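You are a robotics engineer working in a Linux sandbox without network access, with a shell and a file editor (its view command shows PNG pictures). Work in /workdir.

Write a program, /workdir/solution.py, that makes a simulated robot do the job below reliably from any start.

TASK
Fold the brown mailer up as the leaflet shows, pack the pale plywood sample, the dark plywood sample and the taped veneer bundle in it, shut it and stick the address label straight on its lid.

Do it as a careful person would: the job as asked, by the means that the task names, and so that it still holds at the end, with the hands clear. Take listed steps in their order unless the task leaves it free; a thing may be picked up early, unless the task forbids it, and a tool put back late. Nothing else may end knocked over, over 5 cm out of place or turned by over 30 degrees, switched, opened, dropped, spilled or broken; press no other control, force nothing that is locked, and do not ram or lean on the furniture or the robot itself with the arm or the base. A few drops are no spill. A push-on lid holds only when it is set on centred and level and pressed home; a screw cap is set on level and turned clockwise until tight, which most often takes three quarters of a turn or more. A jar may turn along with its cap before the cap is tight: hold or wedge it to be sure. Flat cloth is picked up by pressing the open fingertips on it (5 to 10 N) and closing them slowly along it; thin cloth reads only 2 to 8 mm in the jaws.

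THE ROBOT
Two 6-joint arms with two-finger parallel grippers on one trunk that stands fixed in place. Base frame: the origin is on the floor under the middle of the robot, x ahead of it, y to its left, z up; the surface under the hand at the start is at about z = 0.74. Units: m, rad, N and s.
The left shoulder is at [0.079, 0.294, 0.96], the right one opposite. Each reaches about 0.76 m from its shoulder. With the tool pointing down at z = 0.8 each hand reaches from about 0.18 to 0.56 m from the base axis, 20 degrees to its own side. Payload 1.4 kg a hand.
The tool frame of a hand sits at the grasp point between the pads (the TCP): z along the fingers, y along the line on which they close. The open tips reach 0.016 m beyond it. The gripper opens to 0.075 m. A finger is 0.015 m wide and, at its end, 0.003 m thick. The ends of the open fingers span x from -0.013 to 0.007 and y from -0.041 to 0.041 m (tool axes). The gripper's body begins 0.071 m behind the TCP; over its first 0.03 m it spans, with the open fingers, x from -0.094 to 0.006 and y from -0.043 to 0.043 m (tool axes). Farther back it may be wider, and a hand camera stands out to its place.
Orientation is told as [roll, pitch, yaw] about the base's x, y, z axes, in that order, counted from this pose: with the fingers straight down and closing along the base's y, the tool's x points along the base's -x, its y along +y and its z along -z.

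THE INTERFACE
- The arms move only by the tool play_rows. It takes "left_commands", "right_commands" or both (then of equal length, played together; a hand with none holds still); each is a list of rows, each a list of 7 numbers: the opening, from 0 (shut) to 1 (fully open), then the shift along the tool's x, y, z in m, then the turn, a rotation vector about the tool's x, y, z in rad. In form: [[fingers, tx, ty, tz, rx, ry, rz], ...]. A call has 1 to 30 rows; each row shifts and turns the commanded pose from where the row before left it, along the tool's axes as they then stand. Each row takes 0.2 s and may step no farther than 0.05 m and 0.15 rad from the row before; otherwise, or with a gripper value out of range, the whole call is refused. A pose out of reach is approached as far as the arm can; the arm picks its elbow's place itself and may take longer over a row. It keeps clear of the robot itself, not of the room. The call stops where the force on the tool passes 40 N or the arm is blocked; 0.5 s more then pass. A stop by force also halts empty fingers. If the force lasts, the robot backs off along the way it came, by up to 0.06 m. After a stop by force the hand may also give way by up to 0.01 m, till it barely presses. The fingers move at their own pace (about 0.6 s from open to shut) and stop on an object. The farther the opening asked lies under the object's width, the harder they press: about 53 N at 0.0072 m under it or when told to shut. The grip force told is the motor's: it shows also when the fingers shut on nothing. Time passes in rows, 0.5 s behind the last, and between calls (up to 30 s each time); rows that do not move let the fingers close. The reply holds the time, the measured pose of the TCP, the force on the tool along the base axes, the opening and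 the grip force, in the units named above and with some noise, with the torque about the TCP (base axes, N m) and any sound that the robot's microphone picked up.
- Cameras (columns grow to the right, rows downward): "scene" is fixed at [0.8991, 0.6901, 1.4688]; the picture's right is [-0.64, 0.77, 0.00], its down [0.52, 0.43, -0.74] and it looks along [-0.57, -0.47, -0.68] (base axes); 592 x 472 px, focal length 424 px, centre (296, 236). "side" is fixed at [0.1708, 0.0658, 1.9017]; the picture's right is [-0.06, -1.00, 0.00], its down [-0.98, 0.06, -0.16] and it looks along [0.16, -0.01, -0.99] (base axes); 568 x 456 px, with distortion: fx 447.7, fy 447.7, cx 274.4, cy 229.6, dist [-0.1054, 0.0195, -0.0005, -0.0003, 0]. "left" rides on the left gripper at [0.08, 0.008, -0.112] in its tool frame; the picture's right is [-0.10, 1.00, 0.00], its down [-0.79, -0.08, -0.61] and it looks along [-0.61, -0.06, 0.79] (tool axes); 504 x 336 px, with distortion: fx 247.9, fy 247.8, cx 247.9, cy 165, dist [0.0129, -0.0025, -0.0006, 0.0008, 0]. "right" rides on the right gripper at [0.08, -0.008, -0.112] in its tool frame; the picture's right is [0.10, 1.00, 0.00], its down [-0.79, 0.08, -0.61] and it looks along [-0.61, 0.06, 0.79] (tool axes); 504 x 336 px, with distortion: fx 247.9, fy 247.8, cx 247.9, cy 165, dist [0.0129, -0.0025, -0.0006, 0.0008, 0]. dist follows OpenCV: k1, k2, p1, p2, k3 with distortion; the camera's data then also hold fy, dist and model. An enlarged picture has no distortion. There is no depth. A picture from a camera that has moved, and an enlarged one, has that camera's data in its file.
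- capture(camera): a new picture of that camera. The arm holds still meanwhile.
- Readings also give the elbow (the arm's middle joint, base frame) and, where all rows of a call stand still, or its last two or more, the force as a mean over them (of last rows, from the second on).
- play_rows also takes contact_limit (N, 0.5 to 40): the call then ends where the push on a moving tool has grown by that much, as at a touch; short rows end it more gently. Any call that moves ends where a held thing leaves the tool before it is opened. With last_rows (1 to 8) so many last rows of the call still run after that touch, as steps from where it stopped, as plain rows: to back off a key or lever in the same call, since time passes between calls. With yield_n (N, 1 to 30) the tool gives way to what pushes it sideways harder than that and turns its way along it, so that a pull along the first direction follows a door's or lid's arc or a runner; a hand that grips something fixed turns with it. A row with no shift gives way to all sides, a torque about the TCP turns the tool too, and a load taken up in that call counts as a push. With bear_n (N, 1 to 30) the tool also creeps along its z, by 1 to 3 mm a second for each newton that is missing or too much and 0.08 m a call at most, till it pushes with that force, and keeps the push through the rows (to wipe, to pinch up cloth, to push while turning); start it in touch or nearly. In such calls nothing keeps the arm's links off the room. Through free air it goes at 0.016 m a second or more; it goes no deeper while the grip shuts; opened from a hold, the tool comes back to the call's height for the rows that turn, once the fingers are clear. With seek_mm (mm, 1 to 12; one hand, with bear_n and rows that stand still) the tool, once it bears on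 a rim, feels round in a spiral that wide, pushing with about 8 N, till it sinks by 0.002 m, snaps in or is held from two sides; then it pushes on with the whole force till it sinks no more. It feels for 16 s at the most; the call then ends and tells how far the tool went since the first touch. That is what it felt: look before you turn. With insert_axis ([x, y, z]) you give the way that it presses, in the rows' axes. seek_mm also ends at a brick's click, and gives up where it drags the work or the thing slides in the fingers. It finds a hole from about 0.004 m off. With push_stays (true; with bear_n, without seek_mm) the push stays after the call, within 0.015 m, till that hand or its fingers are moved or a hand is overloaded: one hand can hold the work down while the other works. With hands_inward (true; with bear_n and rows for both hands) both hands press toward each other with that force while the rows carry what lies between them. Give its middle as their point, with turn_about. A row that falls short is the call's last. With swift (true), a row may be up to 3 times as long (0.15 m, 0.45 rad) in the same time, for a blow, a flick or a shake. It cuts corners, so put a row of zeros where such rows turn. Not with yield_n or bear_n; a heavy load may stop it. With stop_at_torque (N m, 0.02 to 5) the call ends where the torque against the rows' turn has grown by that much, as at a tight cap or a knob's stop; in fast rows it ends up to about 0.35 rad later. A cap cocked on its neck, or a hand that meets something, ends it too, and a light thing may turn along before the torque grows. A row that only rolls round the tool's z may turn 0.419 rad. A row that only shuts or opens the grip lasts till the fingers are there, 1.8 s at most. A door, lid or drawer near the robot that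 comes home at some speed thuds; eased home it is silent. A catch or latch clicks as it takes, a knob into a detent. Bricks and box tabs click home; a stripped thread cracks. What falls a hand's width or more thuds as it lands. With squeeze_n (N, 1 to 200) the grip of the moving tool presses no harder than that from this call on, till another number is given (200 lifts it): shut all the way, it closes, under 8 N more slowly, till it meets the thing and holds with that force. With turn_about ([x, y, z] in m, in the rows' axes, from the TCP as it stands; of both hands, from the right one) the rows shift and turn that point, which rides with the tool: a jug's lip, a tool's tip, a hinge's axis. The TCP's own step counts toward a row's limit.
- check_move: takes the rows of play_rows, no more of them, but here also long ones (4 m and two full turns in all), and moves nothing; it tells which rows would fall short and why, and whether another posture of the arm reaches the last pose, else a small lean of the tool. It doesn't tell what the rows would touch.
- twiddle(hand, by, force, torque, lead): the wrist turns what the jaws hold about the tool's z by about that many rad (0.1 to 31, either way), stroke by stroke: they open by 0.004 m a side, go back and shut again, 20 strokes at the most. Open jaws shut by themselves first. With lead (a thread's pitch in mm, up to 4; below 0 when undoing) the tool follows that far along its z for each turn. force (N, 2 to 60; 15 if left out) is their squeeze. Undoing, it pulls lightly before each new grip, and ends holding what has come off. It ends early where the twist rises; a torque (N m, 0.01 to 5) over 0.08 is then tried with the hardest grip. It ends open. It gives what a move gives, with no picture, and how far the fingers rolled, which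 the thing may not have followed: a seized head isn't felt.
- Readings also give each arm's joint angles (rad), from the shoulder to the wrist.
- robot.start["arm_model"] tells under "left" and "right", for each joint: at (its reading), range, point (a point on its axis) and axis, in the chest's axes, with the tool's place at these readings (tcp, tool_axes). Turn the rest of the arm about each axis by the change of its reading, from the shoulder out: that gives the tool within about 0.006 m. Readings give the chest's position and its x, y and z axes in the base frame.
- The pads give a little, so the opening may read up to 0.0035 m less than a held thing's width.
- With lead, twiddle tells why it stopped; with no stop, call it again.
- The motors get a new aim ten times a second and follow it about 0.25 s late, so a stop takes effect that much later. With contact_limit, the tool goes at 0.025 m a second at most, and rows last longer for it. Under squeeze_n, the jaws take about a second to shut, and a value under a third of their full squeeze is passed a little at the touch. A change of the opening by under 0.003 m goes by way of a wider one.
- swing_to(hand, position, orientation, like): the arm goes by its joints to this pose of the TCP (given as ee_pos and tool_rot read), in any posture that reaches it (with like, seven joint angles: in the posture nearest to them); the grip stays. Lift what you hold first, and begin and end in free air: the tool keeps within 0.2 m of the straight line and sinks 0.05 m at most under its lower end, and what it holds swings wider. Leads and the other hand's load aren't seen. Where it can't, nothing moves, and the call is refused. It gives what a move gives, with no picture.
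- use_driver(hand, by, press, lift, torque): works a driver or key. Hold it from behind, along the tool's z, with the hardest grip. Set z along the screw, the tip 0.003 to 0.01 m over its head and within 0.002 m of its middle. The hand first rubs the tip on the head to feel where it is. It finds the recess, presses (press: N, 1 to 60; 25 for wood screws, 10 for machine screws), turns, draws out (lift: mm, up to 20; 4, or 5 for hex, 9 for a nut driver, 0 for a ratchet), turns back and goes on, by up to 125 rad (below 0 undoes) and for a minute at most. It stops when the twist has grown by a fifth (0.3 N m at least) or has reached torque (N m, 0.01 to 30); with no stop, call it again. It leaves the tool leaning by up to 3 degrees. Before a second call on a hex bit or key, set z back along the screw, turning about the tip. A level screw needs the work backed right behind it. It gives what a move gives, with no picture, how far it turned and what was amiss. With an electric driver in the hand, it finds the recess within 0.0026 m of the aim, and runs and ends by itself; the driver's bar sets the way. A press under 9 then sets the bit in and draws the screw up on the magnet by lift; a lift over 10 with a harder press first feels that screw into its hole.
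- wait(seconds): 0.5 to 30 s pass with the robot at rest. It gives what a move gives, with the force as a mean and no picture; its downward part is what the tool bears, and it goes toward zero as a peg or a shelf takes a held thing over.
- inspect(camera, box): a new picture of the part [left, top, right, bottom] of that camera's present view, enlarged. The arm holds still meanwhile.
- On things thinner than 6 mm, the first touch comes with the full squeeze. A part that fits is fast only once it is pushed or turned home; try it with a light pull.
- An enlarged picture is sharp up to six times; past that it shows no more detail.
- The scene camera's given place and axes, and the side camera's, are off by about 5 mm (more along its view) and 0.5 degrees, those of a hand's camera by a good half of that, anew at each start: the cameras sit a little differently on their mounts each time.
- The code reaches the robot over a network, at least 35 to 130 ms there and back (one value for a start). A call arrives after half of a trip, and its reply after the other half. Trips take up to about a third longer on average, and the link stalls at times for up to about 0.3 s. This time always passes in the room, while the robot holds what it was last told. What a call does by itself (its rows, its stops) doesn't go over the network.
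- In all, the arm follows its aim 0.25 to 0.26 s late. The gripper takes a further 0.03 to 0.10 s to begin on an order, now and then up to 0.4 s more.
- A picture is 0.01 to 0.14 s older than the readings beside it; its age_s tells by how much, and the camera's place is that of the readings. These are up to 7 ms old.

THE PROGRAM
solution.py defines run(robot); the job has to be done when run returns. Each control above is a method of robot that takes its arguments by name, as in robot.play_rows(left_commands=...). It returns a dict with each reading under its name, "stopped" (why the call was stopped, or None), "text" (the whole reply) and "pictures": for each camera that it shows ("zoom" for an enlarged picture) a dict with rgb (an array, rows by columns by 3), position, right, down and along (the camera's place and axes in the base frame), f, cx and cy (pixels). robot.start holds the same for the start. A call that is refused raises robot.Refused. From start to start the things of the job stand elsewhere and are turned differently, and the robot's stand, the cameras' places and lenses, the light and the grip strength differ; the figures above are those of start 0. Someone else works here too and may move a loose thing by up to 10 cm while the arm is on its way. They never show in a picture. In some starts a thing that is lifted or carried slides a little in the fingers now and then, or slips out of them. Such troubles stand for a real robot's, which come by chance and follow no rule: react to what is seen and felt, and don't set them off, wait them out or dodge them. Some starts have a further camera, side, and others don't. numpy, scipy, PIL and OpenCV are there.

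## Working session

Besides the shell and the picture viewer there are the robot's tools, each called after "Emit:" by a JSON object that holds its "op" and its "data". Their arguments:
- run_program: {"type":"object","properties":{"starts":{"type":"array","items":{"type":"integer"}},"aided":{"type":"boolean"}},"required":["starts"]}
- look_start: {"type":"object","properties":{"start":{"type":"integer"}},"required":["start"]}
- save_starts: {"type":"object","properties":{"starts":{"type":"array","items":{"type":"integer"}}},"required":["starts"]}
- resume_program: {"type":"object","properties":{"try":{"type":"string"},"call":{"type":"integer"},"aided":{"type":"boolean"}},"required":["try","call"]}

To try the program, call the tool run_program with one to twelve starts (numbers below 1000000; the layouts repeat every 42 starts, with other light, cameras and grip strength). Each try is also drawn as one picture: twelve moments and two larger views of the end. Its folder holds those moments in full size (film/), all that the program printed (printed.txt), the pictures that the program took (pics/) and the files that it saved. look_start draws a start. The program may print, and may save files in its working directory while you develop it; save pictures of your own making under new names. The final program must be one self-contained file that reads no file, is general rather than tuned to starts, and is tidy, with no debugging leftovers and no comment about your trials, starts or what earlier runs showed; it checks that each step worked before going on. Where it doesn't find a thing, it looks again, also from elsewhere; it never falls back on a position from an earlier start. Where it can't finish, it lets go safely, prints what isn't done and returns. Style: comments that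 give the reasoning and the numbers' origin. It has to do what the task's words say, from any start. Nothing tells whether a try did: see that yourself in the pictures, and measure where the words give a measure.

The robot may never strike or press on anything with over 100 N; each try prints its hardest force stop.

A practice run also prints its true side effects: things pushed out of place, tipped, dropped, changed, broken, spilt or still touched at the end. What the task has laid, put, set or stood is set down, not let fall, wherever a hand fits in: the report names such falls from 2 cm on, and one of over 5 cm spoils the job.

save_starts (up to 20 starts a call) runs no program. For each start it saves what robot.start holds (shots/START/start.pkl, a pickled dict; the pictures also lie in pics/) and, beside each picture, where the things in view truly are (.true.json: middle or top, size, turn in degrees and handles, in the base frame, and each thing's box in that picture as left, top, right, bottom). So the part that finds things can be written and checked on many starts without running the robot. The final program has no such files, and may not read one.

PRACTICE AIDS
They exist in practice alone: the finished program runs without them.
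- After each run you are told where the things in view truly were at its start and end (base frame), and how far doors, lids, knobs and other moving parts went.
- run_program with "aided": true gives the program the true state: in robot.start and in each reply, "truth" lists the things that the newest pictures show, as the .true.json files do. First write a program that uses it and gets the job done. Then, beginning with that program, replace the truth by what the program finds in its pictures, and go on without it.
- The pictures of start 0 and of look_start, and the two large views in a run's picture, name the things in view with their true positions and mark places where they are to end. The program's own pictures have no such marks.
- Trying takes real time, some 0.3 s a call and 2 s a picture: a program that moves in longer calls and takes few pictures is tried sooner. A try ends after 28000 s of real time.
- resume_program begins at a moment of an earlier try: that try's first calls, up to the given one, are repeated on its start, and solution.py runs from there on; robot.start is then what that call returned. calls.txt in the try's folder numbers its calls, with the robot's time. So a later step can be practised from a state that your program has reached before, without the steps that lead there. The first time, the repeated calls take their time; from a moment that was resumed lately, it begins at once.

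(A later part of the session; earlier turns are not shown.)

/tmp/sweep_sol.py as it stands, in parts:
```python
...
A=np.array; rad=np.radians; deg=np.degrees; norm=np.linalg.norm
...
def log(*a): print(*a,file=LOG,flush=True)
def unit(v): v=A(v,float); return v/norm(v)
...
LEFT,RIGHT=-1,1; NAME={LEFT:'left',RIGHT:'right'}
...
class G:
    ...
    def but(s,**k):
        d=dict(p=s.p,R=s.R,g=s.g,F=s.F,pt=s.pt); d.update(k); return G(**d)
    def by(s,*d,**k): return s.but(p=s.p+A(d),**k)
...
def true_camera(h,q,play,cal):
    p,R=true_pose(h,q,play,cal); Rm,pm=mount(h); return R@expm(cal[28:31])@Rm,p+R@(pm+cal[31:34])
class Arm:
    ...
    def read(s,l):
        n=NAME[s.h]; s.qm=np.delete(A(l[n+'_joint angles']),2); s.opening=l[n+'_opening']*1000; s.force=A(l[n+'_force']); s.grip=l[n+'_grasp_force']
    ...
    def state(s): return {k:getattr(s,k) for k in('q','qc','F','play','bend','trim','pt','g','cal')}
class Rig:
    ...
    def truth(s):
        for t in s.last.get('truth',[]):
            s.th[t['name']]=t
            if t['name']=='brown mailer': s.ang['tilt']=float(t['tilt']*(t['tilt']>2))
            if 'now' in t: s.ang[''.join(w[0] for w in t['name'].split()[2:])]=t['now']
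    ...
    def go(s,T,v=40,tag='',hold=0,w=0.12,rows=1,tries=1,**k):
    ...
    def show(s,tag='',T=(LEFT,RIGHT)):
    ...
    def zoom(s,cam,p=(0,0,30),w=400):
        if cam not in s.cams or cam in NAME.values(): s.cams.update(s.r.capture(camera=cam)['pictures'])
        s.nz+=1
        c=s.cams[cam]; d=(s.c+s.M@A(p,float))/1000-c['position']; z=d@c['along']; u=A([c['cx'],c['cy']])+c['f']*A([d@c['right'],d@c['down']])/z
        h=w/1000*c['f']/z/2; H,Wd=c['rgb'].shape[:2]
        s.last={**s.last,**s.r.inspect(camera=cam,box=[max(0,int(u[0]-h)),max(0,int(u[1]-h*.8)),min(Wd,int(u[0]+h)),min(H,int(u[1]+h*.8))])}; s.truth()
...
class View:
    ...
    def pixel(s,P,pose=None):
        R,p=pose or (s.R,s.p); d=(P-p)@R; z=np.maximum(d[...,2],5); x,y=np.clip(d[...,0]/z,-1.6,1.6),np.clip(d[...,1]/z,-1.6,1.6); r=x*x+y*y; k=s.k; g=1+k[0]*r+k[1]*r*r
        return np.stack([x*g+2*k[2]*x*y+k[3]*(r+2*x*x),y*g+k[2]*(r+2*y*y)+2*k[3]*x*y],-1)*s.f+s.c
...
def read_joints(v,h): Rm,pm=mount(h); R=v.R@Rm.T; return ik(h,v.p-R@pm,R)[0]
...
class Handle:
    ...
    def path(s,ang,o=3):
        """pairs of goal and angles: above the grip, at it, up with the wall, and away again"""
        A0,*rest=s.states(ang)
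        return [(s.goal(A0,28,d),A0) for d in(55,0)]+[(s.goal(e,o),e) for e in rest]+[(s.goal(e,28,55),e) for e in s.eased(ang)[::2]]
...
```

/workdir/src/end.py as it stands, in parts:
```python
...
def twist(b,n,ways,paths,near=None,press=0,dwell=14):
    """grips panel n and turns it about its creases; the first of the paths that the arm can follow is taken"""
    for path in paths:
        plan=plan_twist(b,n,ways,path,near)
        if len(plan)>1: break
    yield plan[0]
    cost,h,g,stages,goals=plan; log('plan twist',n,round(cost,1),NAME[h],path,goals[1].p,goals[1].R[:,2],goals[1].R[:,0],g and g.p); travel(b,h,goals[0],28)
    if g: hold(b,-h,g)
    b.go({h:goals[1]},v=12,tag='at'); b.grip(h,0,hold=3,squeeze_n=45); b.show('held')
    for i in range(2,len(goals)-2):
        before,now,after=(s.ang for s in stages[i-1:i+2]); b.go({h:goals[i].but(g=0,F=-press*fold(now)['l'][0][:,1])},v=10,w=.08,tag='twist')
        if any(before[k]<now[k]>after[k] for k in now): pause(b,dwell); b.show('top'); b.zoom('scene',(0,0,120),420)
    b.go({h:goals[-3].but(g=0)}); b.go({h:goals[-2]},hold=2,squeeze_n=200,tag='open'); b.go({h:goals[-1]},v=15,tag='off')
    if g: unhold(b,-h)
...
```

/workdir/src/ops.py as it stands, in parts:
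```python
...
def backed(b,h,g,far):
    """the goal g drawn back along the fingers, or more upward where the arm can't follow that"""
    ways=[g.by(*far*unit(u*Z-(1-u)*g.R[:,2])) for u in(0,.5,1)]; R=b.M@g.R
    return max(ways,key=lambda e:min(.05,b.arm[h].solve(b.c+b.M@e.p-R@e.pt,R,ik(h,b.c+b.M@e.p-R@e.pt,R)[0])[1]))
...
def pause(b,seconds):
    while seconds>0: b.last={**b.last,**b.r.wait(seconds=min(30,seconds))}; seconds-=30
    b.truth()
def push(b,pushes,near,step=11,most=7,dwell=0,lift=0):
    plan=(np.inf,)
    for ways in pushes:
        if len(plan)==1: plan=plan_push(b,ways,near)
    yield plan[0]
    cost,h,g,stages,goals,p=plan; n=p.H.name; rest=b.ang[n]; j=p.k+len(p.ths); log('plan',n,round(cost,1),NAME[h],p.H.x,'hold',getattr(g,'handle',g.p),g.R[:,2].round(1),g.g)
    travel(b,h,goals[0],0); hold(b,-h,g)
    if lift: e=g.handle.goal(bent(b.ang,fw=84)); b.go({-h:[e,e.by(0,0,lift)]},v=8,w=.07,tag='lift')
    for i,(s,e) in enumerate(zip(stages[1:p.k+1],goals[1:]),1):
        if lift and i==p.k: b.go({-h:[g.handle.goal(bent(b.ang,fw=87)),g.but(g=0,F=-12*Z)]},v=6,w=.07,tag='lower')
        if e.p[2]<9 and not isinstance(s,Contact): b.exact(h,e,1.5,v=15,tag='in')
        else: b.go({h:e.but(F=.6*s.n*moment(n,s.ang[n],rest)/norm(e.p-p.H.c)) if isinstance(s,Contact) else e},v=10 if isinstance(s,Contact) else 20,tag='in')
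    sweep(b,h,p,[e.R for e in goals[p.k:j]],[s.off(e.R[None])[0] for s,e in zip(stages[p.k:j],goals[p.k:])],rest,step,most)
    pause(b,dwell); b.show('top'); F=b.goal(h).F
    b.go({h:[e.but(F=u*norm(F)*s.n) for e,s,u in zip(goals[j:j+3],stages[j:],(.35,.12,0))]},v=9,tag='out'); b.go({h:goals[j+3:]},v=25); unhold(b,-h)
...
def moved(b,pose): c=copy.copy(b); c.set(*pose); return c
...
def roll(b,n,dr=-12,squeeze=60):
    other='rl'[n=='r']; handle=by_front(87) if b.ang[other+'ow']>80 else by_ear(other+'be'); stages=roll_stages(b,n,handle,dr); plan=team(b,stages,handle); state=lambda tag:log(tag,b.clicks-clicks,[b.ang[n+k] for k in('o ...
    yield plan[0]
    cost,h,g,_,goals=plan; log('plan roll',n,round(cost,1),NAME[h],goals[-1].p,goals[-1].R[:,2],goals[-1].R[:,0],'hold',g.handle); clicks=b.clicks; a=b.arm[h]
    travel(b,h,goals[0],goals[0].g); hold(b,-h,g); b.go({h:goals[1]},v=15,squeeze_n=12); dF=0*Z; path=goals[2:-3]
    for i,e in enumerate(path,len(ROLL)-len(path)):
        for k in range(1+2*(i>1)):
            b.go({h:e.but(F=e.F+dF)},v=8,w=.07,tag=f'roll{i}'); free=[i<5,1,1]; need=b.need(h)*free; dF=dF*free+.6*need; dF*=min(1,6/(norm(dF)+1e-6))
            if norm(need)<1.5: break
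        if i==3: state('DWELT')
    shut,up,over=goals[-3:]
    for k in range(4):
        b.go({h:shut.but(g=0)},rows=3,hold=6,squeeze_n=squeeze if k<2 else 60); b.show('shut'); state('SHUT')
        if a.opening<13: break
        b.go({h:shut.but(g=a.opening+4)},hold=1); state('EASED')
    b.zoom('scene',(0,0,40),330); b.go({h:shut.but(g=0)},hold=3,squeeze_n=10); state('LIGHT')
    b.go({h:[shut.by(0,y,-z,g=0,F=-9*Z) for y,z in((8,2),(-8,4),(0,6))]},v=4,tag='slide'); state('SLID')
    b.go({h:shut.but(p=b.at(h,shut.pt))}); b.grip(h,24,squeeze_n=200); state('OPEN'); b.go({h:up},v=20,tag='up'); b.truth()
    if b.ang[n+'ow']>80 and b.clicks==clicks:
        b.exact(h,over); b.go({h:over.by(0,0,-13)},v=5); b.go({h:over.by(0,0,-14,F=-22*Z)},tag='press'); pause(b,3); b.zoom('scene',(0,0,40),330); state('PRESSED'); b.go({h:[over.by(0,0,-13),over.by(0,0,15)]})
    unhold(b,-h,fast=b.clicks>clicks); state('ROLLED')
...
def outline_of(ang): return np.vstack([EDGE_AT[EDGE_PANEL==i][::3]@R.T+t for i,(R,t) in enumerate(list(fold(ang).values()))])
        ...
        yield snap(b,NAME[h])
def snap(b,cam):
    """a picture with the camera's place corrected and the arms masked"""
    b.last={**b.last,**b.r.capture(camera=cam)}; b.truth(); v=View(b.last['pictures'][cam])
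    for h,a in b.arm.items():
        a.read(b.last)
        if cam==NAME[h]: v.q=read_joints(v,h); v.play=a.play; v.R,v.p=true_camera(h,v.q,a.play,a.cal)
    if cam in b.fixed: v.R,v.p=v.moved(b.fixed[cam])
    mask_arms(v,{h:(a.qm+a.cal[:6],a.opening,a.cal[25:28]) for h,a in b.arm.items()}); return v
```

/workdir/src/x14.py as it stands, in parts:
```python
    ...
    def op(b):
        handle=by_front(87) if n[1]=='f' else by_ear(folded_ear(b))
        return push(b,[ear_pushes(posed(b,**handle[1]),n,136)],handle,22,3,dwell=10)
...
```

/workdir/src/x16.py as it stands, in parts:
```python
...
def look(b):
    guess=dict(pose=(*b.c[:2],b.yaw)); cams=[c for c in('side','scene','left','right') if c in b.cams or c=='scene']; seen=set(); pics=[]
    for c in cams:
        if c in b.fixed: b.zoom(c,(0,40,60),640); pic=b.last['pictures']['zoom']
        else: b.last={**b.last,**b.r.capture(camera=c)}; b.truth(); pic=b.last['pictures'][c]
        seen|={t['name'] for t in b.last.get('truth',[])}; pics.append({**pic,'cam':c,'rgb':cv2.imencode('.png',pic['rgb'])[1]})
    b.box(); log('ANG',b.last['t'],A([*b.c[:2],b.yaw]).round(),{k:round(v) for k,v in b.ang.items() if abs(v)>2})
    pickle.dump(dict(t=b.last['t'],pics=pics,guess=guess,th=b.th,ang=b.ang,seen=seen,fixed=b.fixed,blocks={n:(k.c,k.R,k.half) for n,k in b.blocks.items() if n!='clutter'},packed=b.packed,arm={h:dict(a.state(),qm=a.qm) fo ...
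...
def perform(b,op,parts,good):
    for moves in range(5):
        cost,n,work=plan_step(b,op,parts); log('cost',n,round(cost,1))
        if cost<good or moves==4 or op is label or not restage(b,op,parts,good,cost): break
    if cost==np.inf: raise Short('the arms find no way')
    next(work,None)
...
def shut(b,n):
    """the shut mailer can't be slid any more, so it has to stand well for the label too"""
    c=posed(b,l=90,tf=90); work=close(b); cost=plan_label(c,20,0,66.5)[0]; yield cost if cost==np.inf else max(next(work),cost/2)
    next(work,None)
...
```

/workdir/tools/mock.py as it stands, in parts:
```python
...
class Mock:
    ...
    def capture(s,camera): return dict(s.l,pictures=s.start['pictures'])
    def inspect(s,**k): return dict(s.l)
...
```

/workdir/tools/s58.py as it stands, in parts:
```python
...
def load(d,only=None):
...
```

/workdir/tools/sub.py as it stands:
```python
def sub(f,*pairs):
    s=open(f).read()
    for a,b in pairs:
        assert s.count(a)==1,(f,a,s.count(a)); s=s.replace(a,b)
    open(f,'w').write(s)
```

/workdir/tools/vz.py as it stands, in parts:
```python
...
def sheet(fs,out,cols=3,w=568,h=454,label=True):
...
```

View /workdir/view/s.png

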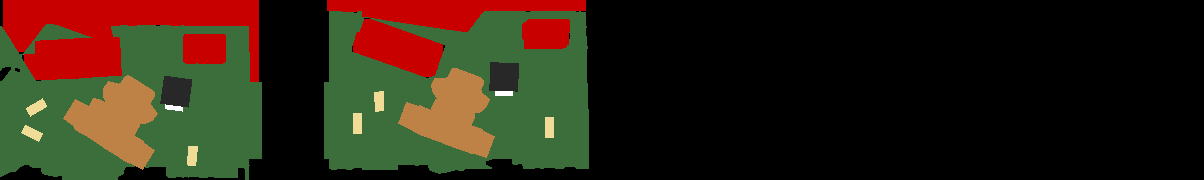

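```bash
cd /workdir; export OMP_NUM_THREADS=1; python3 - <<'E'
import json,glob,sys
sys.path.insert(0,'tools'); from vz import *
for n in(25,26):
    T={t['name']:t for f in glob.glob(f'shots/{n}/pics/*.true.json') for t in json.load(open(f))['things']}
    for k,t in T.items():
        if 'mailer' not in k or k=='brown mailer': print(n,k,t.get('centre'),t.get('size'),t.get('yaw'),t.get('tilt'))
sheet(['shots/25/pics/000_scene.png','shots/26/pics/000_scene.png'],'view/s.png',2,592,472)
E
cat src/vis.py src/see.py
```

```text
25 brown mailer [0.266, 0.229, 0.741] [0.206, 0.123, 0.003] -39.0 0
25 pale plywood sample [0.331, 0.592, 0.749] [0.1, 0.048, 0.018] -117.0 0
25 dark plywood sample [0.196, 0.486, 0.749] [0.1, 0.048, 0.018] -12.0 0
25 taped veneer bundle [0.218, -0.209, 0.749] [0.101, 0.048, 0.018] 174.0 0
25 address label [0.502, -0.124, 0.815] [0.066, 0.09, 0.0] -98.0 0
26 brown mailer [0.309, -0.035, 0.741] [0.206, 0.123, 0.003] -75.0 0
26 pale plywood sample [0.278, 0.283, 0.749] [0.1, 0.048, 0.018] 102.0 0
26 dark plywood sample [0.49, 0.361, 0.749] [0.1, 0.048, 0.018] -178.0 0
26 taped veneer bundle [0.321, -0.379, 0.749] [0.101, 0.048, 0.018] 32.0 0
26 address label [0.575, -0.262, 0.815] [0.066, 0.09, 0.0] -92.0 0
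# ---- pictures ----
CARD=3.
SLOTS=[[(sx*95.4,sy*20),(sx*99.8,sy*20),(sx*99.8,sy*45.5),(sx*95.4,sy*45.5)] for sx in(1,-1) for sy in(1,-1)]
def inside(poly,P):
    a=A(poly,float); b=np.roll(a,-1,0); d=b-a; y=P[:,1:2]
    return (((a[:,1]>y)!=(b[:,1]>y))&(P[:,0:1]<a[:,0]+(y-a[:,1])*d[:,0]/np.where(d[:,1]==0,1e-9,d[:,1]))).sum(1)%2==1
def on_card(P): return np.any([inside(p[3],P) for p in PANELS.values()],0)&~np.any([inside(s,P) for s in SLOTS],0)
def outline(step=5):
    """points along each panel's border: panel number, place, outward normal, and whether a crease runs there"""
    rows=[]
    for i,(n,(_,_,_,poly)) in enumerate(PANELS.items()):
        for ring in [poly]+(SLOTS if n=='base' else []):
            for a,b in zip(A(ring,float),np.roll(A(ring,float),-1,0)):
                L=norm(b-a)
                if L<3: continue
                k=max(1,int(L/step)); P=a+(b-a)*((np.arange(k)+.5)/k)[:,None]; o=A([b[1]-a[1],a[0]-b[0]])/L
                if inside(ring,P[:1]+.3*o)[0]==(ring is poly): o=-o
                rows.append(np.c_[np.full(k,i),P,np.tile(o,(k,1)),on_card(P+1.2*o)])
    r=np.vstack(rows); return r[:,0].astype(int),np.c_[r[:,1:3],0*r[:,0]],np.c_[r[:,3:5],0*r[:,0]],r[:,5]>0
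EDGE_PANEL,EDGE_AT,EDGE_OUT,EDGE_CREASE=outline()
GREEN=A([98,123,100.])
class View:
    def __init__(s,pic):
        rgb=pic['rgb'].astype(np.float32); s.p=A(pic['position'])*1000; s.R=frame(pic['along'],pic['right'])
        s.f=A([pic['f'],pic.get('fy',pic['f'])]); s.c=A([pic['cx'],pic['cy']]); s.k=pic.get('dist',np.zeros(5))
        c=rgb[::4,::4].reshape(-1,3); c=c[(c[:,1]>1.1*c[:,0])&(c[:,1]>1.05*c[:,2])&(c[:,1]>45)]
        s.rgb=rgb*(GREEN/np.median(c,0) if len(c)>150 else np.ones(3)).astype(np.float32); s.soft=cv2.GaussianBlur(s.rgb,(0,0),.7)
        s.spread=np.r_[[rad(.5)]*3,5,5,5]
    def pixel(s,P,pose=None):
        R,p=pose or (s.R,s.p); d=(P-p)@R; z=np.maximum(d[...,2],5); x,y=np.clip(d[...,0]/z,-1.6,1.6),np.clip(d[...,1]/z,-1.6,1.6); r=x*x+y*y; k=s.k; g=1+k[0]*r+k[1]*r*r
        return np.stack([x*g+2*k[2]*x*y+k[3]*(r+2*x*x),y*g+k[2]*(r+2*y*y)+2*k[3]*x*y],-1)*s.f+s.c
    def sample(s,U,im=None): return cv2.remap(s.soft if im is None else im,U[...,0].astype(np.float32),U[...,1].astype(np.float32),cv2.INTER_LINEAR,borderMode=cv2.BORDER_REPLICATE)
    def within(s,U,m=3): h,w=s.rgb.shape[:2]; return (U[...,0]>m)&(U[...,0]<w-1-m)&(U[...,1]>m)&(U[...,1]<h-1-m)
    def shows(s,P,U): return s.within(U)&((P-s.p)@s.R[:,2]>.55*norm(P-s.p,axis=-1))&(s.sample(U[None] if U.ndim==2 else U,s.open).reshape(U.shape[:-1])>0)
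    def moved(s,x): return expm(x[:3])@s.R,s.p+x[3:]
    def across(s,U,n,L):
        """colours on lines across edge points U, in half pixels: offsets, the fall of red there, and the colours 3 px before and behind"""
        o=np.arange(-L-3,L+3.1,.5); W=U[:,None]+o[:,None]*n[:,None]; C=s.sample(W)
        return o[6:-6],C[:,4:-8]-C[:,8:-4],C[:,:-12],C[:,12:],s.within(W[:,6:-6])
def warmth(c): return (c[...,0]-c[...,1])/(c.sum(-1)+30)
def yellowness(c): return (c[...,0]-c[...,2])/(c.sum(-1)+30)
def is_card(c): return (warmth(c)>.01)&(yellowness(c)>.065)&(c[...,0]>70)
def is_table(c): return (warmth(c)<-.04)&(c[...,1]>1.08*c[...,2])
def normals(v,P,T,out,pose):
    U=v.pixel(P,pose); t=v.pixel(P+T,pose)-U; n=t[:,::-1]*[1,-1]/np.maximum(norm(t,axis=1),1e-6)[:,None]
    return U,n*np.sign(((v.pixel(P+out,pose)-U)*n).sum(1))[:,None]
def peaks(o,g,ok,L,least):
    """where on each line the step g is strongest, nearer ones preferred, and which lines have a step at all"""
    sc=np.where(ok,g,0)*np.exp(-.5*(o/L)**2); j=np.clip(sc.argmax(1),1,len(o)-2); i=np.arange(len(j)); a,b,c=g[i,j-1],g[i,j],g[i,j+1]
    return o[j]+.5*np.clip(.5*(a-c)/np.minimum(a-2*b+c,-1e-6),-1,1),sc[i,j]>least
def settle(res,x,prior,scale,rounds=4):
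    """robust least squares; prior is the information on x about 0. Gives x, the residuals and the information that they add"""
    step=1e-3/np.sqrt(np.diag(prior)); r=res(x); J=np.stack([(res(x+e*h)-r)/h for e,h in zip(np.eye(len(x)),step)],1); dx=0*x
    for _ in range(rounds):
        w=.25/(1+((r+J@dx)/scale)**2)**1.5/scale**2; H=J.T@(J*w[:,None]); dx=-np.linalg.solve(H+prior,J.T@(w*r)+prior@x)
    return x+dx,r+J@dx,H
def placed(pose): return rot(Z,pose[2]),A([pose[0],pose[1],TABLE])
def flat_edges(v,P,O,pose,L):
    U,n=normals(v,P,np.cross(Z,O),O,pose); o,fall,a,b,ok=v.across(U,n,L)
    d,good=peaks(o,fall[...,0]/(a[...,0]+20),ok&is_card(a)&(is_table(b)|(is_card(b)&(L<5))),L,.06)
    return good,(U+d[:,None]*n)[good],n[good]
def sight(v,pose,prior,L=32):
    """where the camera must be to see the flat blank as it does: the change of its pose, the information on that, and the edge points that fit"""
    M,c=placed(pose); P=(EDGE_AT[~EDGE_CREASE]+CARD*Z)@M.T+c; O=EDGE_OUT[~EDGE_CREASE]@M.T; x=np.zeros(6)
    for l in[l for l in(32,32,24,16,10,6,4,3,3) if l<=L]:
        good,E,n=flat_edges(v,P,O,v.moved(x),l)
        x,r,H=settle(lambda x:((v.pixel(P[good],v.moved(x))-E)*n).sum(1),x,prior,max(.5,l/4))
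    return x,H,int((abs(r)<.7).sum())
def find_flat(views):
    """pose of the flat blank: its shape is slid and turned over the pictures laid on the table, then fitted to the edges"""
    px=5; g=np.stack(np.meshgrid(np.arange(-100,1000,px),np.arange(-650,650,px),[TABLE],indexing='ij'),-1)[:,:,0]; votes=0
    for v in views: U=v.pixel(g); c=v.sample(U); votes=votes+(is_card(c)*1.-is_table(c))*(v.within(U)&((g-v.p)@v.R[:,2]>50))
    t=np.stack(np.meshgrid(*[np.arange(-350,351,px)]*2,indexing='ij'),-1); shape=on_card(t.reshape(-1,2)*1.).reshape(t.shape[:2]).astype(np.float32)
    shape=2*shape-cv2.dilate(shape,np.ones((13,13))); mid=len(t)//2; best=[]
    for yaw in range(0,360,3):
        m=cv2.matchTemplate(np.clip(votes,-1,1).astype(np.float32),cv2.warpAffine(shape,cv2.getRotationMatrix2D((mid,mid),yaw,1),shape.shape),cv2.TM_CCORR)
        i,j=np.unravel_index(m.argmax(),m.shape); best.append((m.max()/np.abs(shape).sum(),*g[i+mid,j+mid,:2],(yaw+270)%360-270))
    score,*pose=max(best); pose=A(pose,float); x=np.zeros(3+6*len(views)); prior=np.diag(1/np.concatenate([[20,20,5]]+[v.spread for v in views])**2)
    def points(x): M,c=placed(pose+x[:3]); return (EDGE_AT[~EDGE_CREASE]+CARD*Z)@M.T+c,EDGE_OUT[~EDGE_CREASE]@M.T
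    for L in(24,16,10,6,4,3):
        found=[flat_edges(v,*points(x),v.moved(d),L) for v,d in zip(views,x[3:].reshape(-1,6))]
        def res(x): P=points(x)[0]; return np.concatenate([((v.pixel(P[k],v.moved(d))-E)*n).sum(1) for v,d,(k,E,n) in zip(views,x[3:].reshape(-1,6),found)])
        x,r,_=settle(res,x,prior,max(.5,L/4))
    return pose+x[:3],score,int((abs(r)<.7).sum())
def finger_outline():
    """points, directions and outward sides of the open fingers' outline as the hand's camera sees it (tool frame)"""
    rows=[]
    for s in(1,-1):
        face=[(x,37.5*s,z) for x,z in((5.5,14.1),(-2.7,14.5),(-6.7,11.5),(-15.2,2),(-26,-14.2),(-36,-29.6))]
        back=[(7.5,(37.5+t)*s,z) for t,z in((1.6,14.6),(3.7,5.6),(5.3,-4.4),(7.2,-14.4),(13.6,-29.4),(19.9,-44.4))]
        for line,out in((face,(0,-s,0)),(back,(0,s,0)),([(6.9,39.4*s,13.8),(6.9,38.2*s,13.8)],(1,0,1))):
            rows+=[np.r_[a+(b-a)*u,unit(b-a),out] for a,b in zip(A(line),A(line)[1:]) for u in(.125,.375,.625,.875)]
    return np.split(A(rows),3,1)
FINGER_AT,FINGER_DIR,FINGER_OUT=finger_outline()
def seat(v,h):
    """how the camera sits on its mount, from the open fingers' outline, and the information on that"""
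    Rm,pm=mount(h); pose=lambda x:(expm(x[:3])@Rm,pm+x[3:]); x=np.zeros(6)
    for L in(16,10,6,3,3):
        U,n=normals(v,FINGER_AT,FINGER_DIR,FINGER_OUT,pose(x)); o,fall,a,b,_=v.across(U,n,L)
        d,good=peaks(o,-fall.mean(-1),(is_card(b)|is_table(b))&(b.max(-1)>1.4*a.max(-1)),L,7); E=(U+d[:,None]*n)[good]
        x,r,H=settle(lambda x:((v.pixel(FINGER_AT[good],pose(x))-E)*n[good]).sum(1),x,np.diag(1/SPREAD[28:]**2),max(.7,L/4))
    return x,H,int((abs(r)<.7).sum())
def read_joints(v,h): Rm,pm=mount(h); R=v.R@Rm.T; return ik(h,v.p-R@pm,R)[0]
def camera_slopes(h,q,play,cal):
    """the camera's true pose, and how it turns and shifts with each hidden error"""
    R,p=true_camera(h,q,play,cal); step=[true_camera(h,q,play,cal+e*1e-3) for e in np.diag(SPREAD)]
    return R,p,np.stack([np.r_[logm(a@R.T),b-p]/1e-3 for a,b in step],1)
def learn(arm,v,pose):
    """one picture of the flat blank improves the arm's hidden errors (a Kalman step, in units of their spread); False if it doesn't fit"""
    v.R,v.p,J=camera_slopes(arm.h,v.q,v.play,arm.cal); noise=np.diag(np.r_[[.001]*3,[.3]*3]**2); C=J@arm.doubt@J.T+noise
    x,H,n=sight(v,pose,np.linalg.inv(C)); odd=x@np.linalg.solve(C,x); log('  learn',n,round(odd),deg(x[:3]),x[3:])
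    if n<60 or odd>40: return False
    R,p=v.moved(x); W=np.linalg.inv(np.eye(6)+H@noise)@H; x=np.linalg.solve(H+1e-9*np.linalg.inv(C),(H+np.linalg.inv(C))@x); info=np.linalg.inv(arm.doubt)+J.T@W@J; g=J.T@W@x
    m,Hm,k=seat(v,arm.h)
    if k>50: D=np.diag(SPREAD)[28:]; info=info+D.T@Hm@D/4; g=g+D.T@Hm@(m-arm.cal[28:])/4
    arm.doubt=np.linalg.inv(info); arm.cal=arm.cal+SPREAD*(arm.doubt@g); v.R,v.p=R,p
    return True
AWAY=A([-.2,.2,1.3,1.5,1.57,0]); WATCH=ik(RIGHT,A([275.,-262,1020])-aim(30,60)@TIP,aim(30,60))[0]
LOOKS=A([[-.1,.35,1.84,1.1,1.04,-.32],[.07,-.38,2.24,.76,1.08,-.61],[.34,-.22,2.79,-.41,1.3,-1.46],[1.01,.29,2.25,-.19,2,-1.45],[.68,.45,1.86,.32,1.86,-1.55],
         [.74,.98,.82,1.1,1.25,-1.14],[1.03,.49,1.62,1.25,2.02,-.27],[.96,.95,.82,1.37,1.92,1.13],[.28,.27,2.29,-.13,1.18,1.81]])
# ---- the things on the table ----
CELL=5; GRID=np.stack(np.meshgrid(np.arange(100,1000,CELL),np.arange(-750,751,CELL),[0.],indexing='ij'),-1)[:,:,0]
LIMBS=np.split(np.arange(len(RADIUS)+2),np.cumsum([len(FINGER),len(FINGER),12,3,3,len(MOTOR),len(FOREARM)]))
def mask_arms(v,postures):
    """marks the pixels that the arms may cover, limb by limb"""
    v.open=np.ones(v.rgb.shape[:2],np.uint8); ring=A([[np.cos(a),np.sin(a)] for a in rad(np.arange(0,360,30))])@v.R[:,:2].T
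    for h,(q,opening,shift) in postures.items():
        B=np.r_[balls(h,q,opening),fk(h,q)[2][1:3]]+shift; far=norm(B-v.p,axis=1); r=np.r_[RADIUS,55,55]+np.minimum(.05*far,16)
        for limb in LIMBS:
            k=limb[((B[limb]-v.p)@v.R[:,2]>r[limb])&(far[limb]>60)]
            if len(k): cv2.fillConvexPoly(v.open,cv2.convexHull(v.pixel(B[k,None]+r[k,None,None]*ring).reshape(-1,2).astype(np.int32)),0)
def laid_out(views,z,*tests):
    """for each test of colour, the share of the views in which a cell at height z passes it; sharper views count more"""
    total=0; weight=1e-9
    for v in views:
        P=GRID+z*Z; U=v.pixel(P); c=v.sample(U); w=v.shows(P,U)*(v.p[2]-z)/norm(P-v.p,axis=-1)**2; total=total+A([t(c) for t in tests])*w; weight=weight+w
    return (total/weight).astype(np.float32)
def rectangle(half,centre=(0,0)):
    t=np.stack(np.meshgrid(*[np.arange(-120,121,CELL)]*2,indexing='ij'),-1); return (np.abs(t-centre)<=half).all(-1).astype(np.float32)
def match(layers,yaws):
    """the best score at each cell, and its yaw, of templates laid over their maps"""
    turned=lambda t,a:cv2.warpAffine(t,cv2.getRotationMatrix2D((len(t)//2,len(t)//2),float(a),1),t.shape)/np.abs(t).sum()
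    scores=A([sum(cv2.filter2D(m,-1,turned(t,a),borderType=cv2.BORDER_CONSTANT) for m,t in layers) for a in yaws]); return scores.max(0),A(yaws)[scores.argmax(0)]
def footprint(b,grow=0):
    """the cells that the mailer covers, seen from above"""
    m=np.zeros(GRID.shape[:2],np.uint8)
    for n,(R,t) in fold(b.ang).items():
        P=(A([[x,y,0] for x,y in PANELS[n][3]])@R.T+t)@b.M.T+b.c; cv2.fillPoly(m,[np.round((P-GRID[0,0])[:,1::-1]/CELL).astype(np.int32)],1)
    return cv2.distanceTransform(1-m,cv2.DIST_L2,5)*CELL<=grow
def is_wood(c): return (warmth(c)>-.005)&(yellowness(c)>.05)
def is_white(c): return (c.min(-1)>125)&(np.abs(yellowness(c))<.05)
def is_dark(c): return (c.max(-1)<125)&(warmth(c)>-.035)&(yellowness(c)<.03)
SAMPLE=A([50,24,9.]); LABEL=A([33,45,0.]); LABEL_Z=815.
def fit_block(views,pose,half,z,inner,outer,step,reach=(12,8,5,3,3)):
    """fits a block's outline to the pictures. Gives its pose and the share of its outline that was found"""
    corners=A([[x,y,u] for x in(-1,1) for y in(-1,1) for u in(-1,1)])*half; at=lambda x,P:P@rot(Z,pose[2]+x[2]).T+[pose[0]+x[0],pose[1]+x[1],z]; x=np.zeros(3); u=np.linspace(.12,.88,12)[:,None,None]
    for L in reach:
        found=[]; tried=1e-9
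        for v in views:
            a=corners[cv2.convexHull(v.pixel(at(x,corners)).astype(np.float32),returnPoints=False)[:,0]]; d=np.roll(a,-1,0)-a; k=norm(d,axis=1)>30; P=(a[k]+u*d[k]).reshape(-1,3); T=np.tile(d[k]/50,(len(u),1))
            U,n=normals(v,at(x,P),at(x,T)-at(x,0*T),at(x,P/50)-at(x,0*P),None); o,fall,c,e,ok=v.across(U,n,L); shown=v.shows(at(x,P),U)
            off,good=peaks(o,step(fall,c),ok&inner(c)&outer(e),L,.04); good&=shown; found.append((v,P[good],(U+off[:,None]*n)[good],n[good])); tried+=shown.sum()
        x,r,_=settle(lambda x:np.concatenate([((v.pixel(at(x,P))-E)*n).sum(1) for v,P,E,n in found]),x,np.diag(1/A([25,25,20.])**2),max(.7,L/4))
    return pose+x,(np.abs(r)<1.5).sum()/max(tried,24)
def greening(fall,c): return (fall[...,0]-fall[...,1]+.3*np.abs(fall[...,0]))/(c.mean(-1)+20)
def find_samples(views,mailer):
    """poses of the wooden blocks that lie free on the table, the surer ones first"""
    wood,table=laid_out(views,TABLE+9,is_wood,is_table); wood[mailer]=0; table[mailer]=.7; inside=rectangle((50,22)); ring=rectangle((72,47))-rectangle((57,32))
    score,yaw=match([(wood-table,inside),(table-wood,ring)],range(0,180,6)); score[mailer]=0; found=[]
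    while score.max()>1:
        i=np.unravel_index(score.argmax(),score.shape); found.append((A([*GRID[i][:2],yaw[i]]),score[i])); score[norm(GRID-GRID[i],axis=-1)<50]=0
    return found
def fit_sample(views,pose): return fit_block(views,pose,SAMPLE,TABLE+9,is_wood,is_table,greening)
def find_label(views):
    """the white label lies on the dark feeder, which reaches out behind it"""
    white,dark=laid_out(views,LABEL_Z,is_white,is_dark); score,yaw=match([(white-.5*dark,rectangle((30,42))),(dark-white,rectangle((55,52),(0,38))*(1-rectangle((38,50))))],range(-270,90,5))
    i=np.unravel_index(score.argmax(),score.shape); return A([*GRID[i][:2],yaw[i]]),score[i]
def fit_label(views,pose): return fit_block(views,pose,LABEL,LABEL_Z,lambda c:c.min(-1)>110,lambda c:~is_white(c),lambda fall,c:fall[...,2]/(c[...,2]+20),(8,5,3,3))
class Clutter:
    """whatever hides the table and is nothing known; it is taken to be as high as the leaflet's stand"""
    def __init__(s,views,known):
        bare=np.any([laid_out([v],TABLE,is_table)[0]>.5 for v in views],0); s.table=cv2.morphologyEx((bare|known).astype(np.uint8),cv2.MORPH_CLOSE,np.ones((3,3)))
        inner=cv2.morphologyEx(s.table,cv2.MORPH_OPEN,np.ones((9,9))); i,j=(np.flatnonzero(inner.sum(k)>25) for k in(1,0)); top=np.zeros_like(inner); top[i[0]:,j[0]+3:j[-1]-2]=1
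        solid=cv2.morphologyEx((1-s.table)*top,cv2.MORPH_OPEN,np.ones((7,7)))*(GRID[...,0]>430); s.gap=cv2.distanceTransform(1-solid.astype(np.uint8),cv2.DIST_L2,5)*CELL
    def away(s,P): return np.hypot(lookup(s.gap,P),np.maximum(P[...,2]-TABLE-280,0))
def lookup(m,P): return m[tuple(np.clip(((P[...,k]-GRID[0,0,k])/CELL+.5).astype(int),0,m.shape[k]-1) for k in(0,1))]
```

View /workdir/view/s.png

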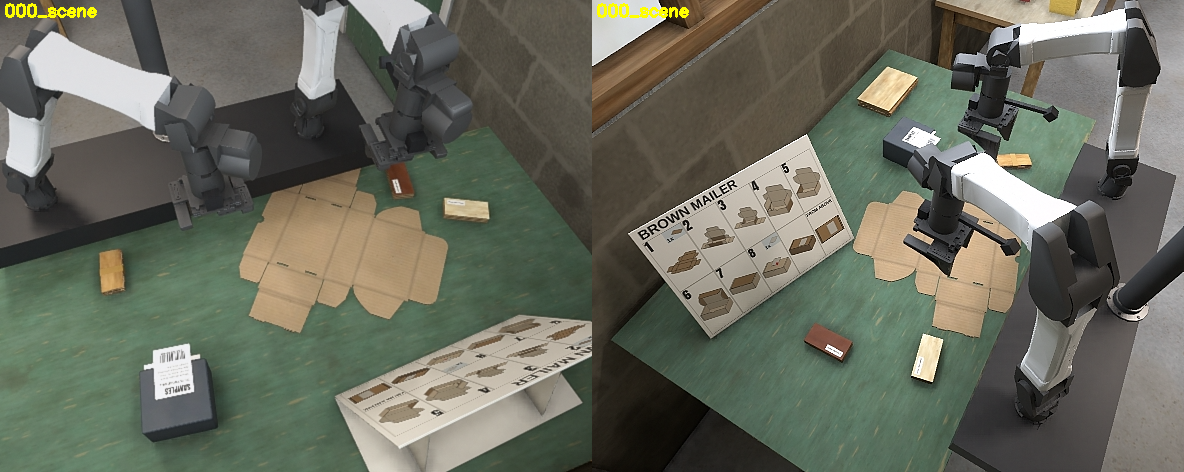

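```bash
cd /workdir; export OMP_NUM_THREADS=1; cat > tools/looks.py <<'E'
import pickle,glob,cv2,numpy as np
def looks(run):
    o=[]
    with open(glob.glob(f'/workdir/runs/{run}/looks.pkl')[0],'rb') as F:
        while True:
            try: o.append(pickle.load(F))
            except EOFError: return o
def image(p): return cv2.imdecode(p['rgb'],1)
E
python3 - <<'E'
import sys; sys.path.insert(0,'tools')
from looks import *; from vz import sheet
L=looks('062_start37'); print(len(L))
for i,l in enumerate(L): print(i,round(l['t']),{k:round(v) for k,v in l['ang'].items() if abs(v)>3 and (i==0 or abs(v-L[i-1]['ang'][k])>5)},end='; ')
print([(p['cam'],image(p).shape,round(p['f'])) for p in L[5]['pics']])
sheet([image(p)[...,::-1].copy() for i in(9,len(L)-7) for p in L[i]['pics']],'view/s.png',4,500,380)
E
```

```text
28
0 52 {}; 1 155 {}; 2 186 {}; 3 238 {'fw': 29}; 4 321 {'fw': 85, 'rfe': -7, 'lfe': -7}; 5 372 {'rbe': 89}; 6 421 {'lbe': 88}; 7 442 {}; 8 526 {'bw': 44}; 9 578 {'rfe': 87}; 10 623 {'lfe': 84}; 11 655 {'low': 23}; 12 688 {'row': 25}; 13 746 {'bw': 84, 'row': 90, 'rwt': 81, 'riw': 98}; 14 799 {'fw': 91, 'lfe': 90, 'low': 90, 'lwt': 80, 'liw': 99}; 15 848 {'bw': 90, 'llw': 19}; 16 895 {'bw': 84, 'llw': 94}; 17 912 {}; 18 961 {'rlw': 97}; 19 991 {'llw': 86}; 20 1038 {'llw': 95}; 21 1062 {}; 22 1090 {}; 23 1127 {'tf': 53}; 24 1182 {'l': 36, 'tf': 62}; 25 1182 {}; 26 1182 {}; 27 1189 {}; [('side', (453, 568, 3), 1027), ('scene', (472, 592, 3), 1417), ('left', (336, 504, 3), 248), ('right', (336, 504, 3), 248)]
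```

View /workdir/view/s.png

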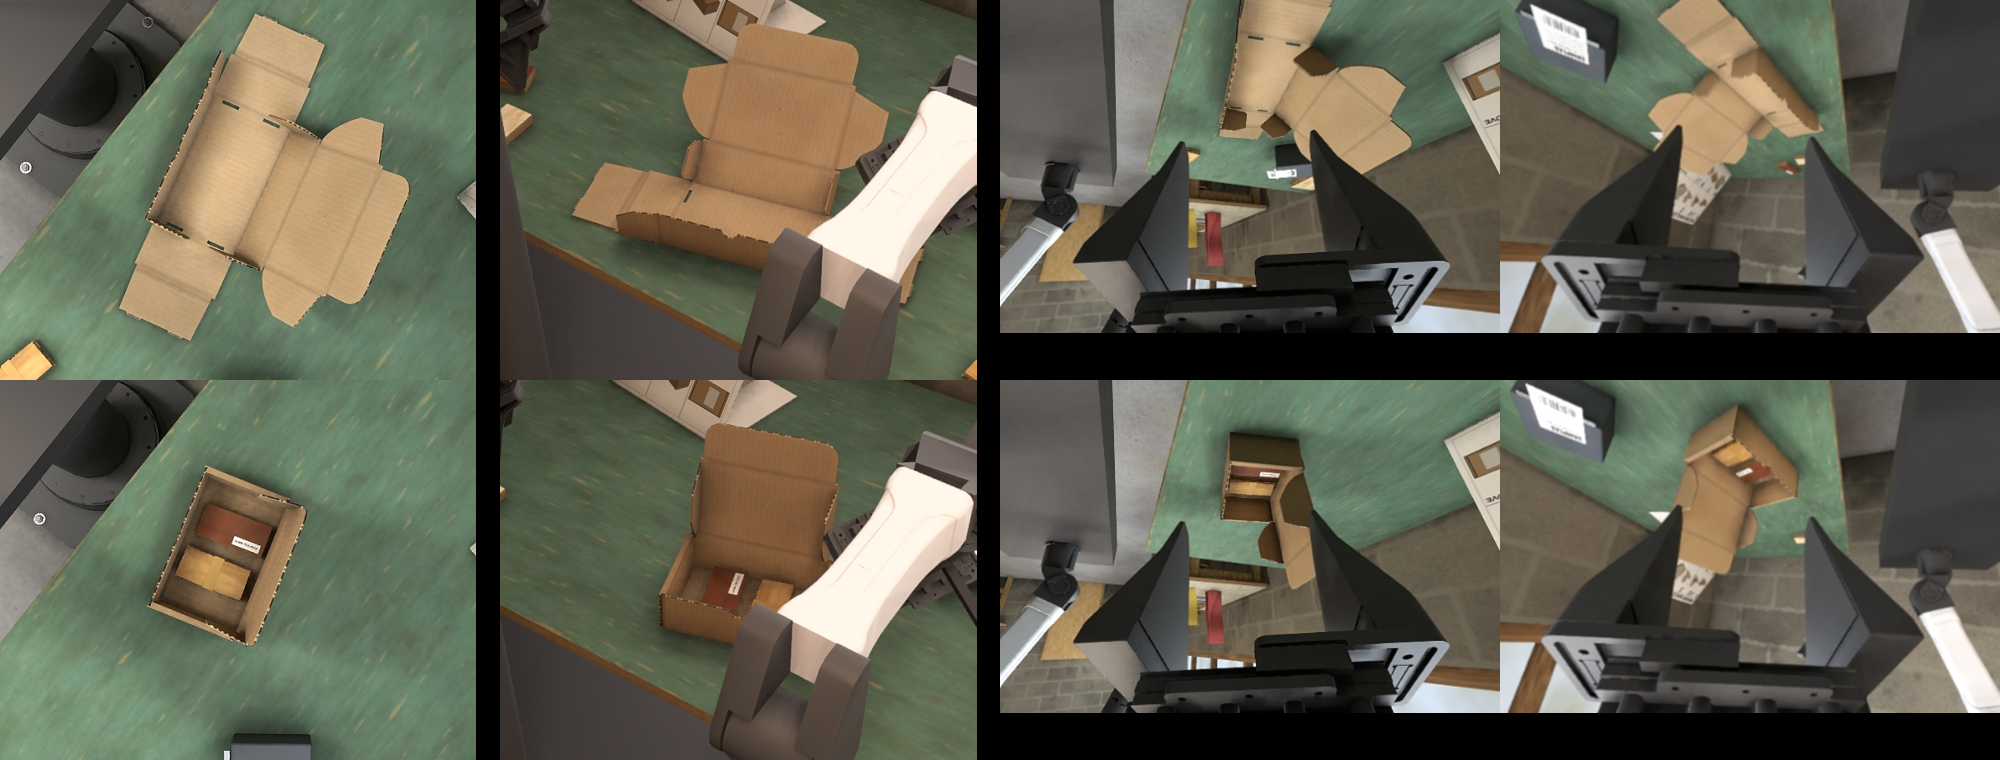

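```bash
cd /workdir; export OMP_NUM_THREADS=1; grep -h -E "^(SHUT|SLID|PRESSED|ROLLED)" runs/062_start{1,37,33}/log.txt | awk '{printf "%s %s o%.0f; ", $1,$2,$NF} /ROLLED/{print ""}'; python3 - <<'E'
exec(open('tools/sub.py').read())
sub('src/ops.py',
("    b.zoom('scene',(0,0,40),330); b.go({h:shut.but(g=0)},hold=3,squeeze_n=10); state('LIGHT')","    doubled=a.opening>7; b.go({h:shut.but(g=0)},hold=3,squeeze_n=10); state('LIGHT')"),
("if b.ang[n+'ow']>80 and b.clicks==clicks:","if doubled and b.clicks==clicks:"),
("pause(b,3); b.zoom('scene',(0,0,40),330); state","pause(b,3); state"),
("""def snap(b,cam):
    \"\"\"a picture with the camera's place corrected and the arms masked\"\"\"
    b.last={**b.last,**b.r.capture(camera=cam)}; b.truth(); v=View(b.last['pictures'][cam])
    for h,a in b.arm.items():
        a.read(b.last)
        if cam==NAME[h]: v.q=read_joints(v,h); v.play=a.play; v.R,v.p=true_camera(h,v.q,a.play,a.cal)
    if cam in b.fixed: v.R,v.p=v.moved(b.fixed[cam])
""","""def snap(b,cam,part=None):
    \"\"\"a picture with the camera's place corrected and the arms masked; with part, an enlargement that holds these points\"\"\"
    if part is not None:
        v=View(b.cams[cam]); h=RIGHT if cam=='right' else LEFT; a=b.arm[h]; size=A(v.rgb.shape[1::-1])
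        U=v.pixel(part,v.moved(b.fixed[cam]) if cam in b.fixed else true_camera(h,a.qm,a.play,a.cal)); lo=np.clip(U.min(0),0,size-60); hi=np.clip(U.max(0),lo+59,size-1)
        b.last={**b.last,**b.r.inspect(camera=cam,box=[int(e) for e in(*lo,*hi)])}; pic=b.last['pictures']['zoom']
    else: b.last={**b.last,**b.r.capture(camera=cam)}; pic=b.last['pictures'][cam]
    b.truth(); v=View(pic); v.pic=pic
    for h,a in b.arm.items():
        a.read(b.last)
        if cam==NAME[h]: v.q=read_joints(v,h); v.play=a.play; v.R,v.p=true_camera(h,v.q,a.play,a.cal)
    if cam in b.fixed: v.R,v.p=v.moved(b.fixed[cam])
"""))
sub('src/end.py',("pause(b,dwell); b.show('top'); b.zoom('scene',(0,0,120),420)","pause(b,dwell); b.show('top')"))
sub('src/x16.py',
("""        if c in b.fixed: b.zoom(c,(0,40,60),640); pic=b.last['pictures']['zoom']
        else: b.last={**b.last,**b.r.capture(camera=c)}; b.truth(); pic=b.last['pictures'][c]
""","""        pic=snap(b,c,(b.c+outline_of(b.ang)[::4]@b.M.T)[:,None].repeat(6,1).reshape(-1,3)+np.tile(45*np.r_[np.eye(3),-np.eye(3)],(len(outline_of(b.ang)[::4]),1))).pic
"""),
("guess=dict(pose=(*b.c[:2],b.yaw));","guess=dict(pose=(*b.c[:2],b.yaw),step=getattr(b,'step',None));"),
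("log('cost',n,round(cost,1))","log('cost',n,round(cost,1)); b.step=op.__name__,n"))
E
python3 tools/mk.py x16; SHOW=FAIL,RETRY,END python3 tools/mock.py 11; cat tools/mk.py | cut -c1-250
```

```text
SHUT 0 o8; SLID 1 o9; ROLLED 1 o24; 
SHUT 0 o8; SLID 0 o9; ROLLED 0 o24; 
SHUT 0 o8; SLID 0 o10; PRESSED 1 o0; ROLLED 1 o0; 
SHUT 0 o8; SLID 1 o10; ROLLED 1 o24; 
SHUT 0 o8; SLID 1 o9; ROLLED 1 o24; 
SHUT 0 o8; SLID 1 o9; ROLLED 1 o24; 
SHUT 0 o2; SLID 0 o3; ROLLED 0 o25; 
SHUT 0 o8; SLID 0 o9; ROLLED 1 o24; 
start 11 time 775 cpu 62
RETRY  -1 ik -3 leg 1 [30. 71. 21. 87. 76. 91.]
FAIL ['STEP stick the label 740.4\n']

# mk.py EXP [RUN CALL]: builds solution.py from lib.py + geo.py + ops.py + EXP; with RUN CALL embeds the commanded state at that call
import sys,pickle,glob,base64
exec(open("/workdir/tools/keep.py").read())
pre='CMD=None\nCALS=%r\n'%({k:{h:c.tolist() for h,c in v.items()} for k,v in pickle.load(open('/workdir/tools/cals.pkl','rb')).items()},)
if len(sys.argv)>2:
    d=sorted(glob.glob(f'/workdir/runs/{sys.argv[2]}*'))[0]; n=int(sys.argv[3])
    t=float([l for l in open(d+'/calls.txt') if l.split()[0]==str(n)][0].split()[1])
    f=open(d+'/rec.pkl','rb'); best=None
    try:
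        while 1:
            r=pickle.load(f)
            if r[2]['t']<=t+0.06: best=r
    except EOFError: pass
    print('resume after',best[0],best[2]['t']); pre+='import pickle,base64\nCMD=pickle.loads(base64.b64decode(%r))\n'%base64.b64encode(pickle.dumps(best[1]))
open('/workdir/solution.py','w').write(pre+''.join(open(f'/workdir/src/{n}.py').read() for n in('lib','geo','vis','plan','see','ops','end',sys.argv[1])))
```

```bash
cd /workdir; export OMP_NUM_THREADS=1; python3 - <<'E'
exec(open('tools/sub.py').read())
sub('src/ops.py',("ways=[g.by(*far*unit(u*Z-(1-u)*g.R[:,2])) for u in(0,.5,1)]; R=b.M@g.R","home=b.M.T@unit([60,-300*h,TABLE]-b.c); ways=[g.by(*far*unit(d)) for d in(-g.R[:,2],Z-g.R[:,2],Z,Z+.5*home,Z+home)]; R=b.M@g.R"))
E
python3 tools/mk.py x16; SHOW=FAIL,RETRY,END python3 tools/mock.py 11
```

```text
start 11 time 807 cpu 67
END None [1, 1, 1, 1, 1, 1, 1, 1, 1, 1, 1, 1, 1, 1, 1, 1, 1, 1, 1]
```

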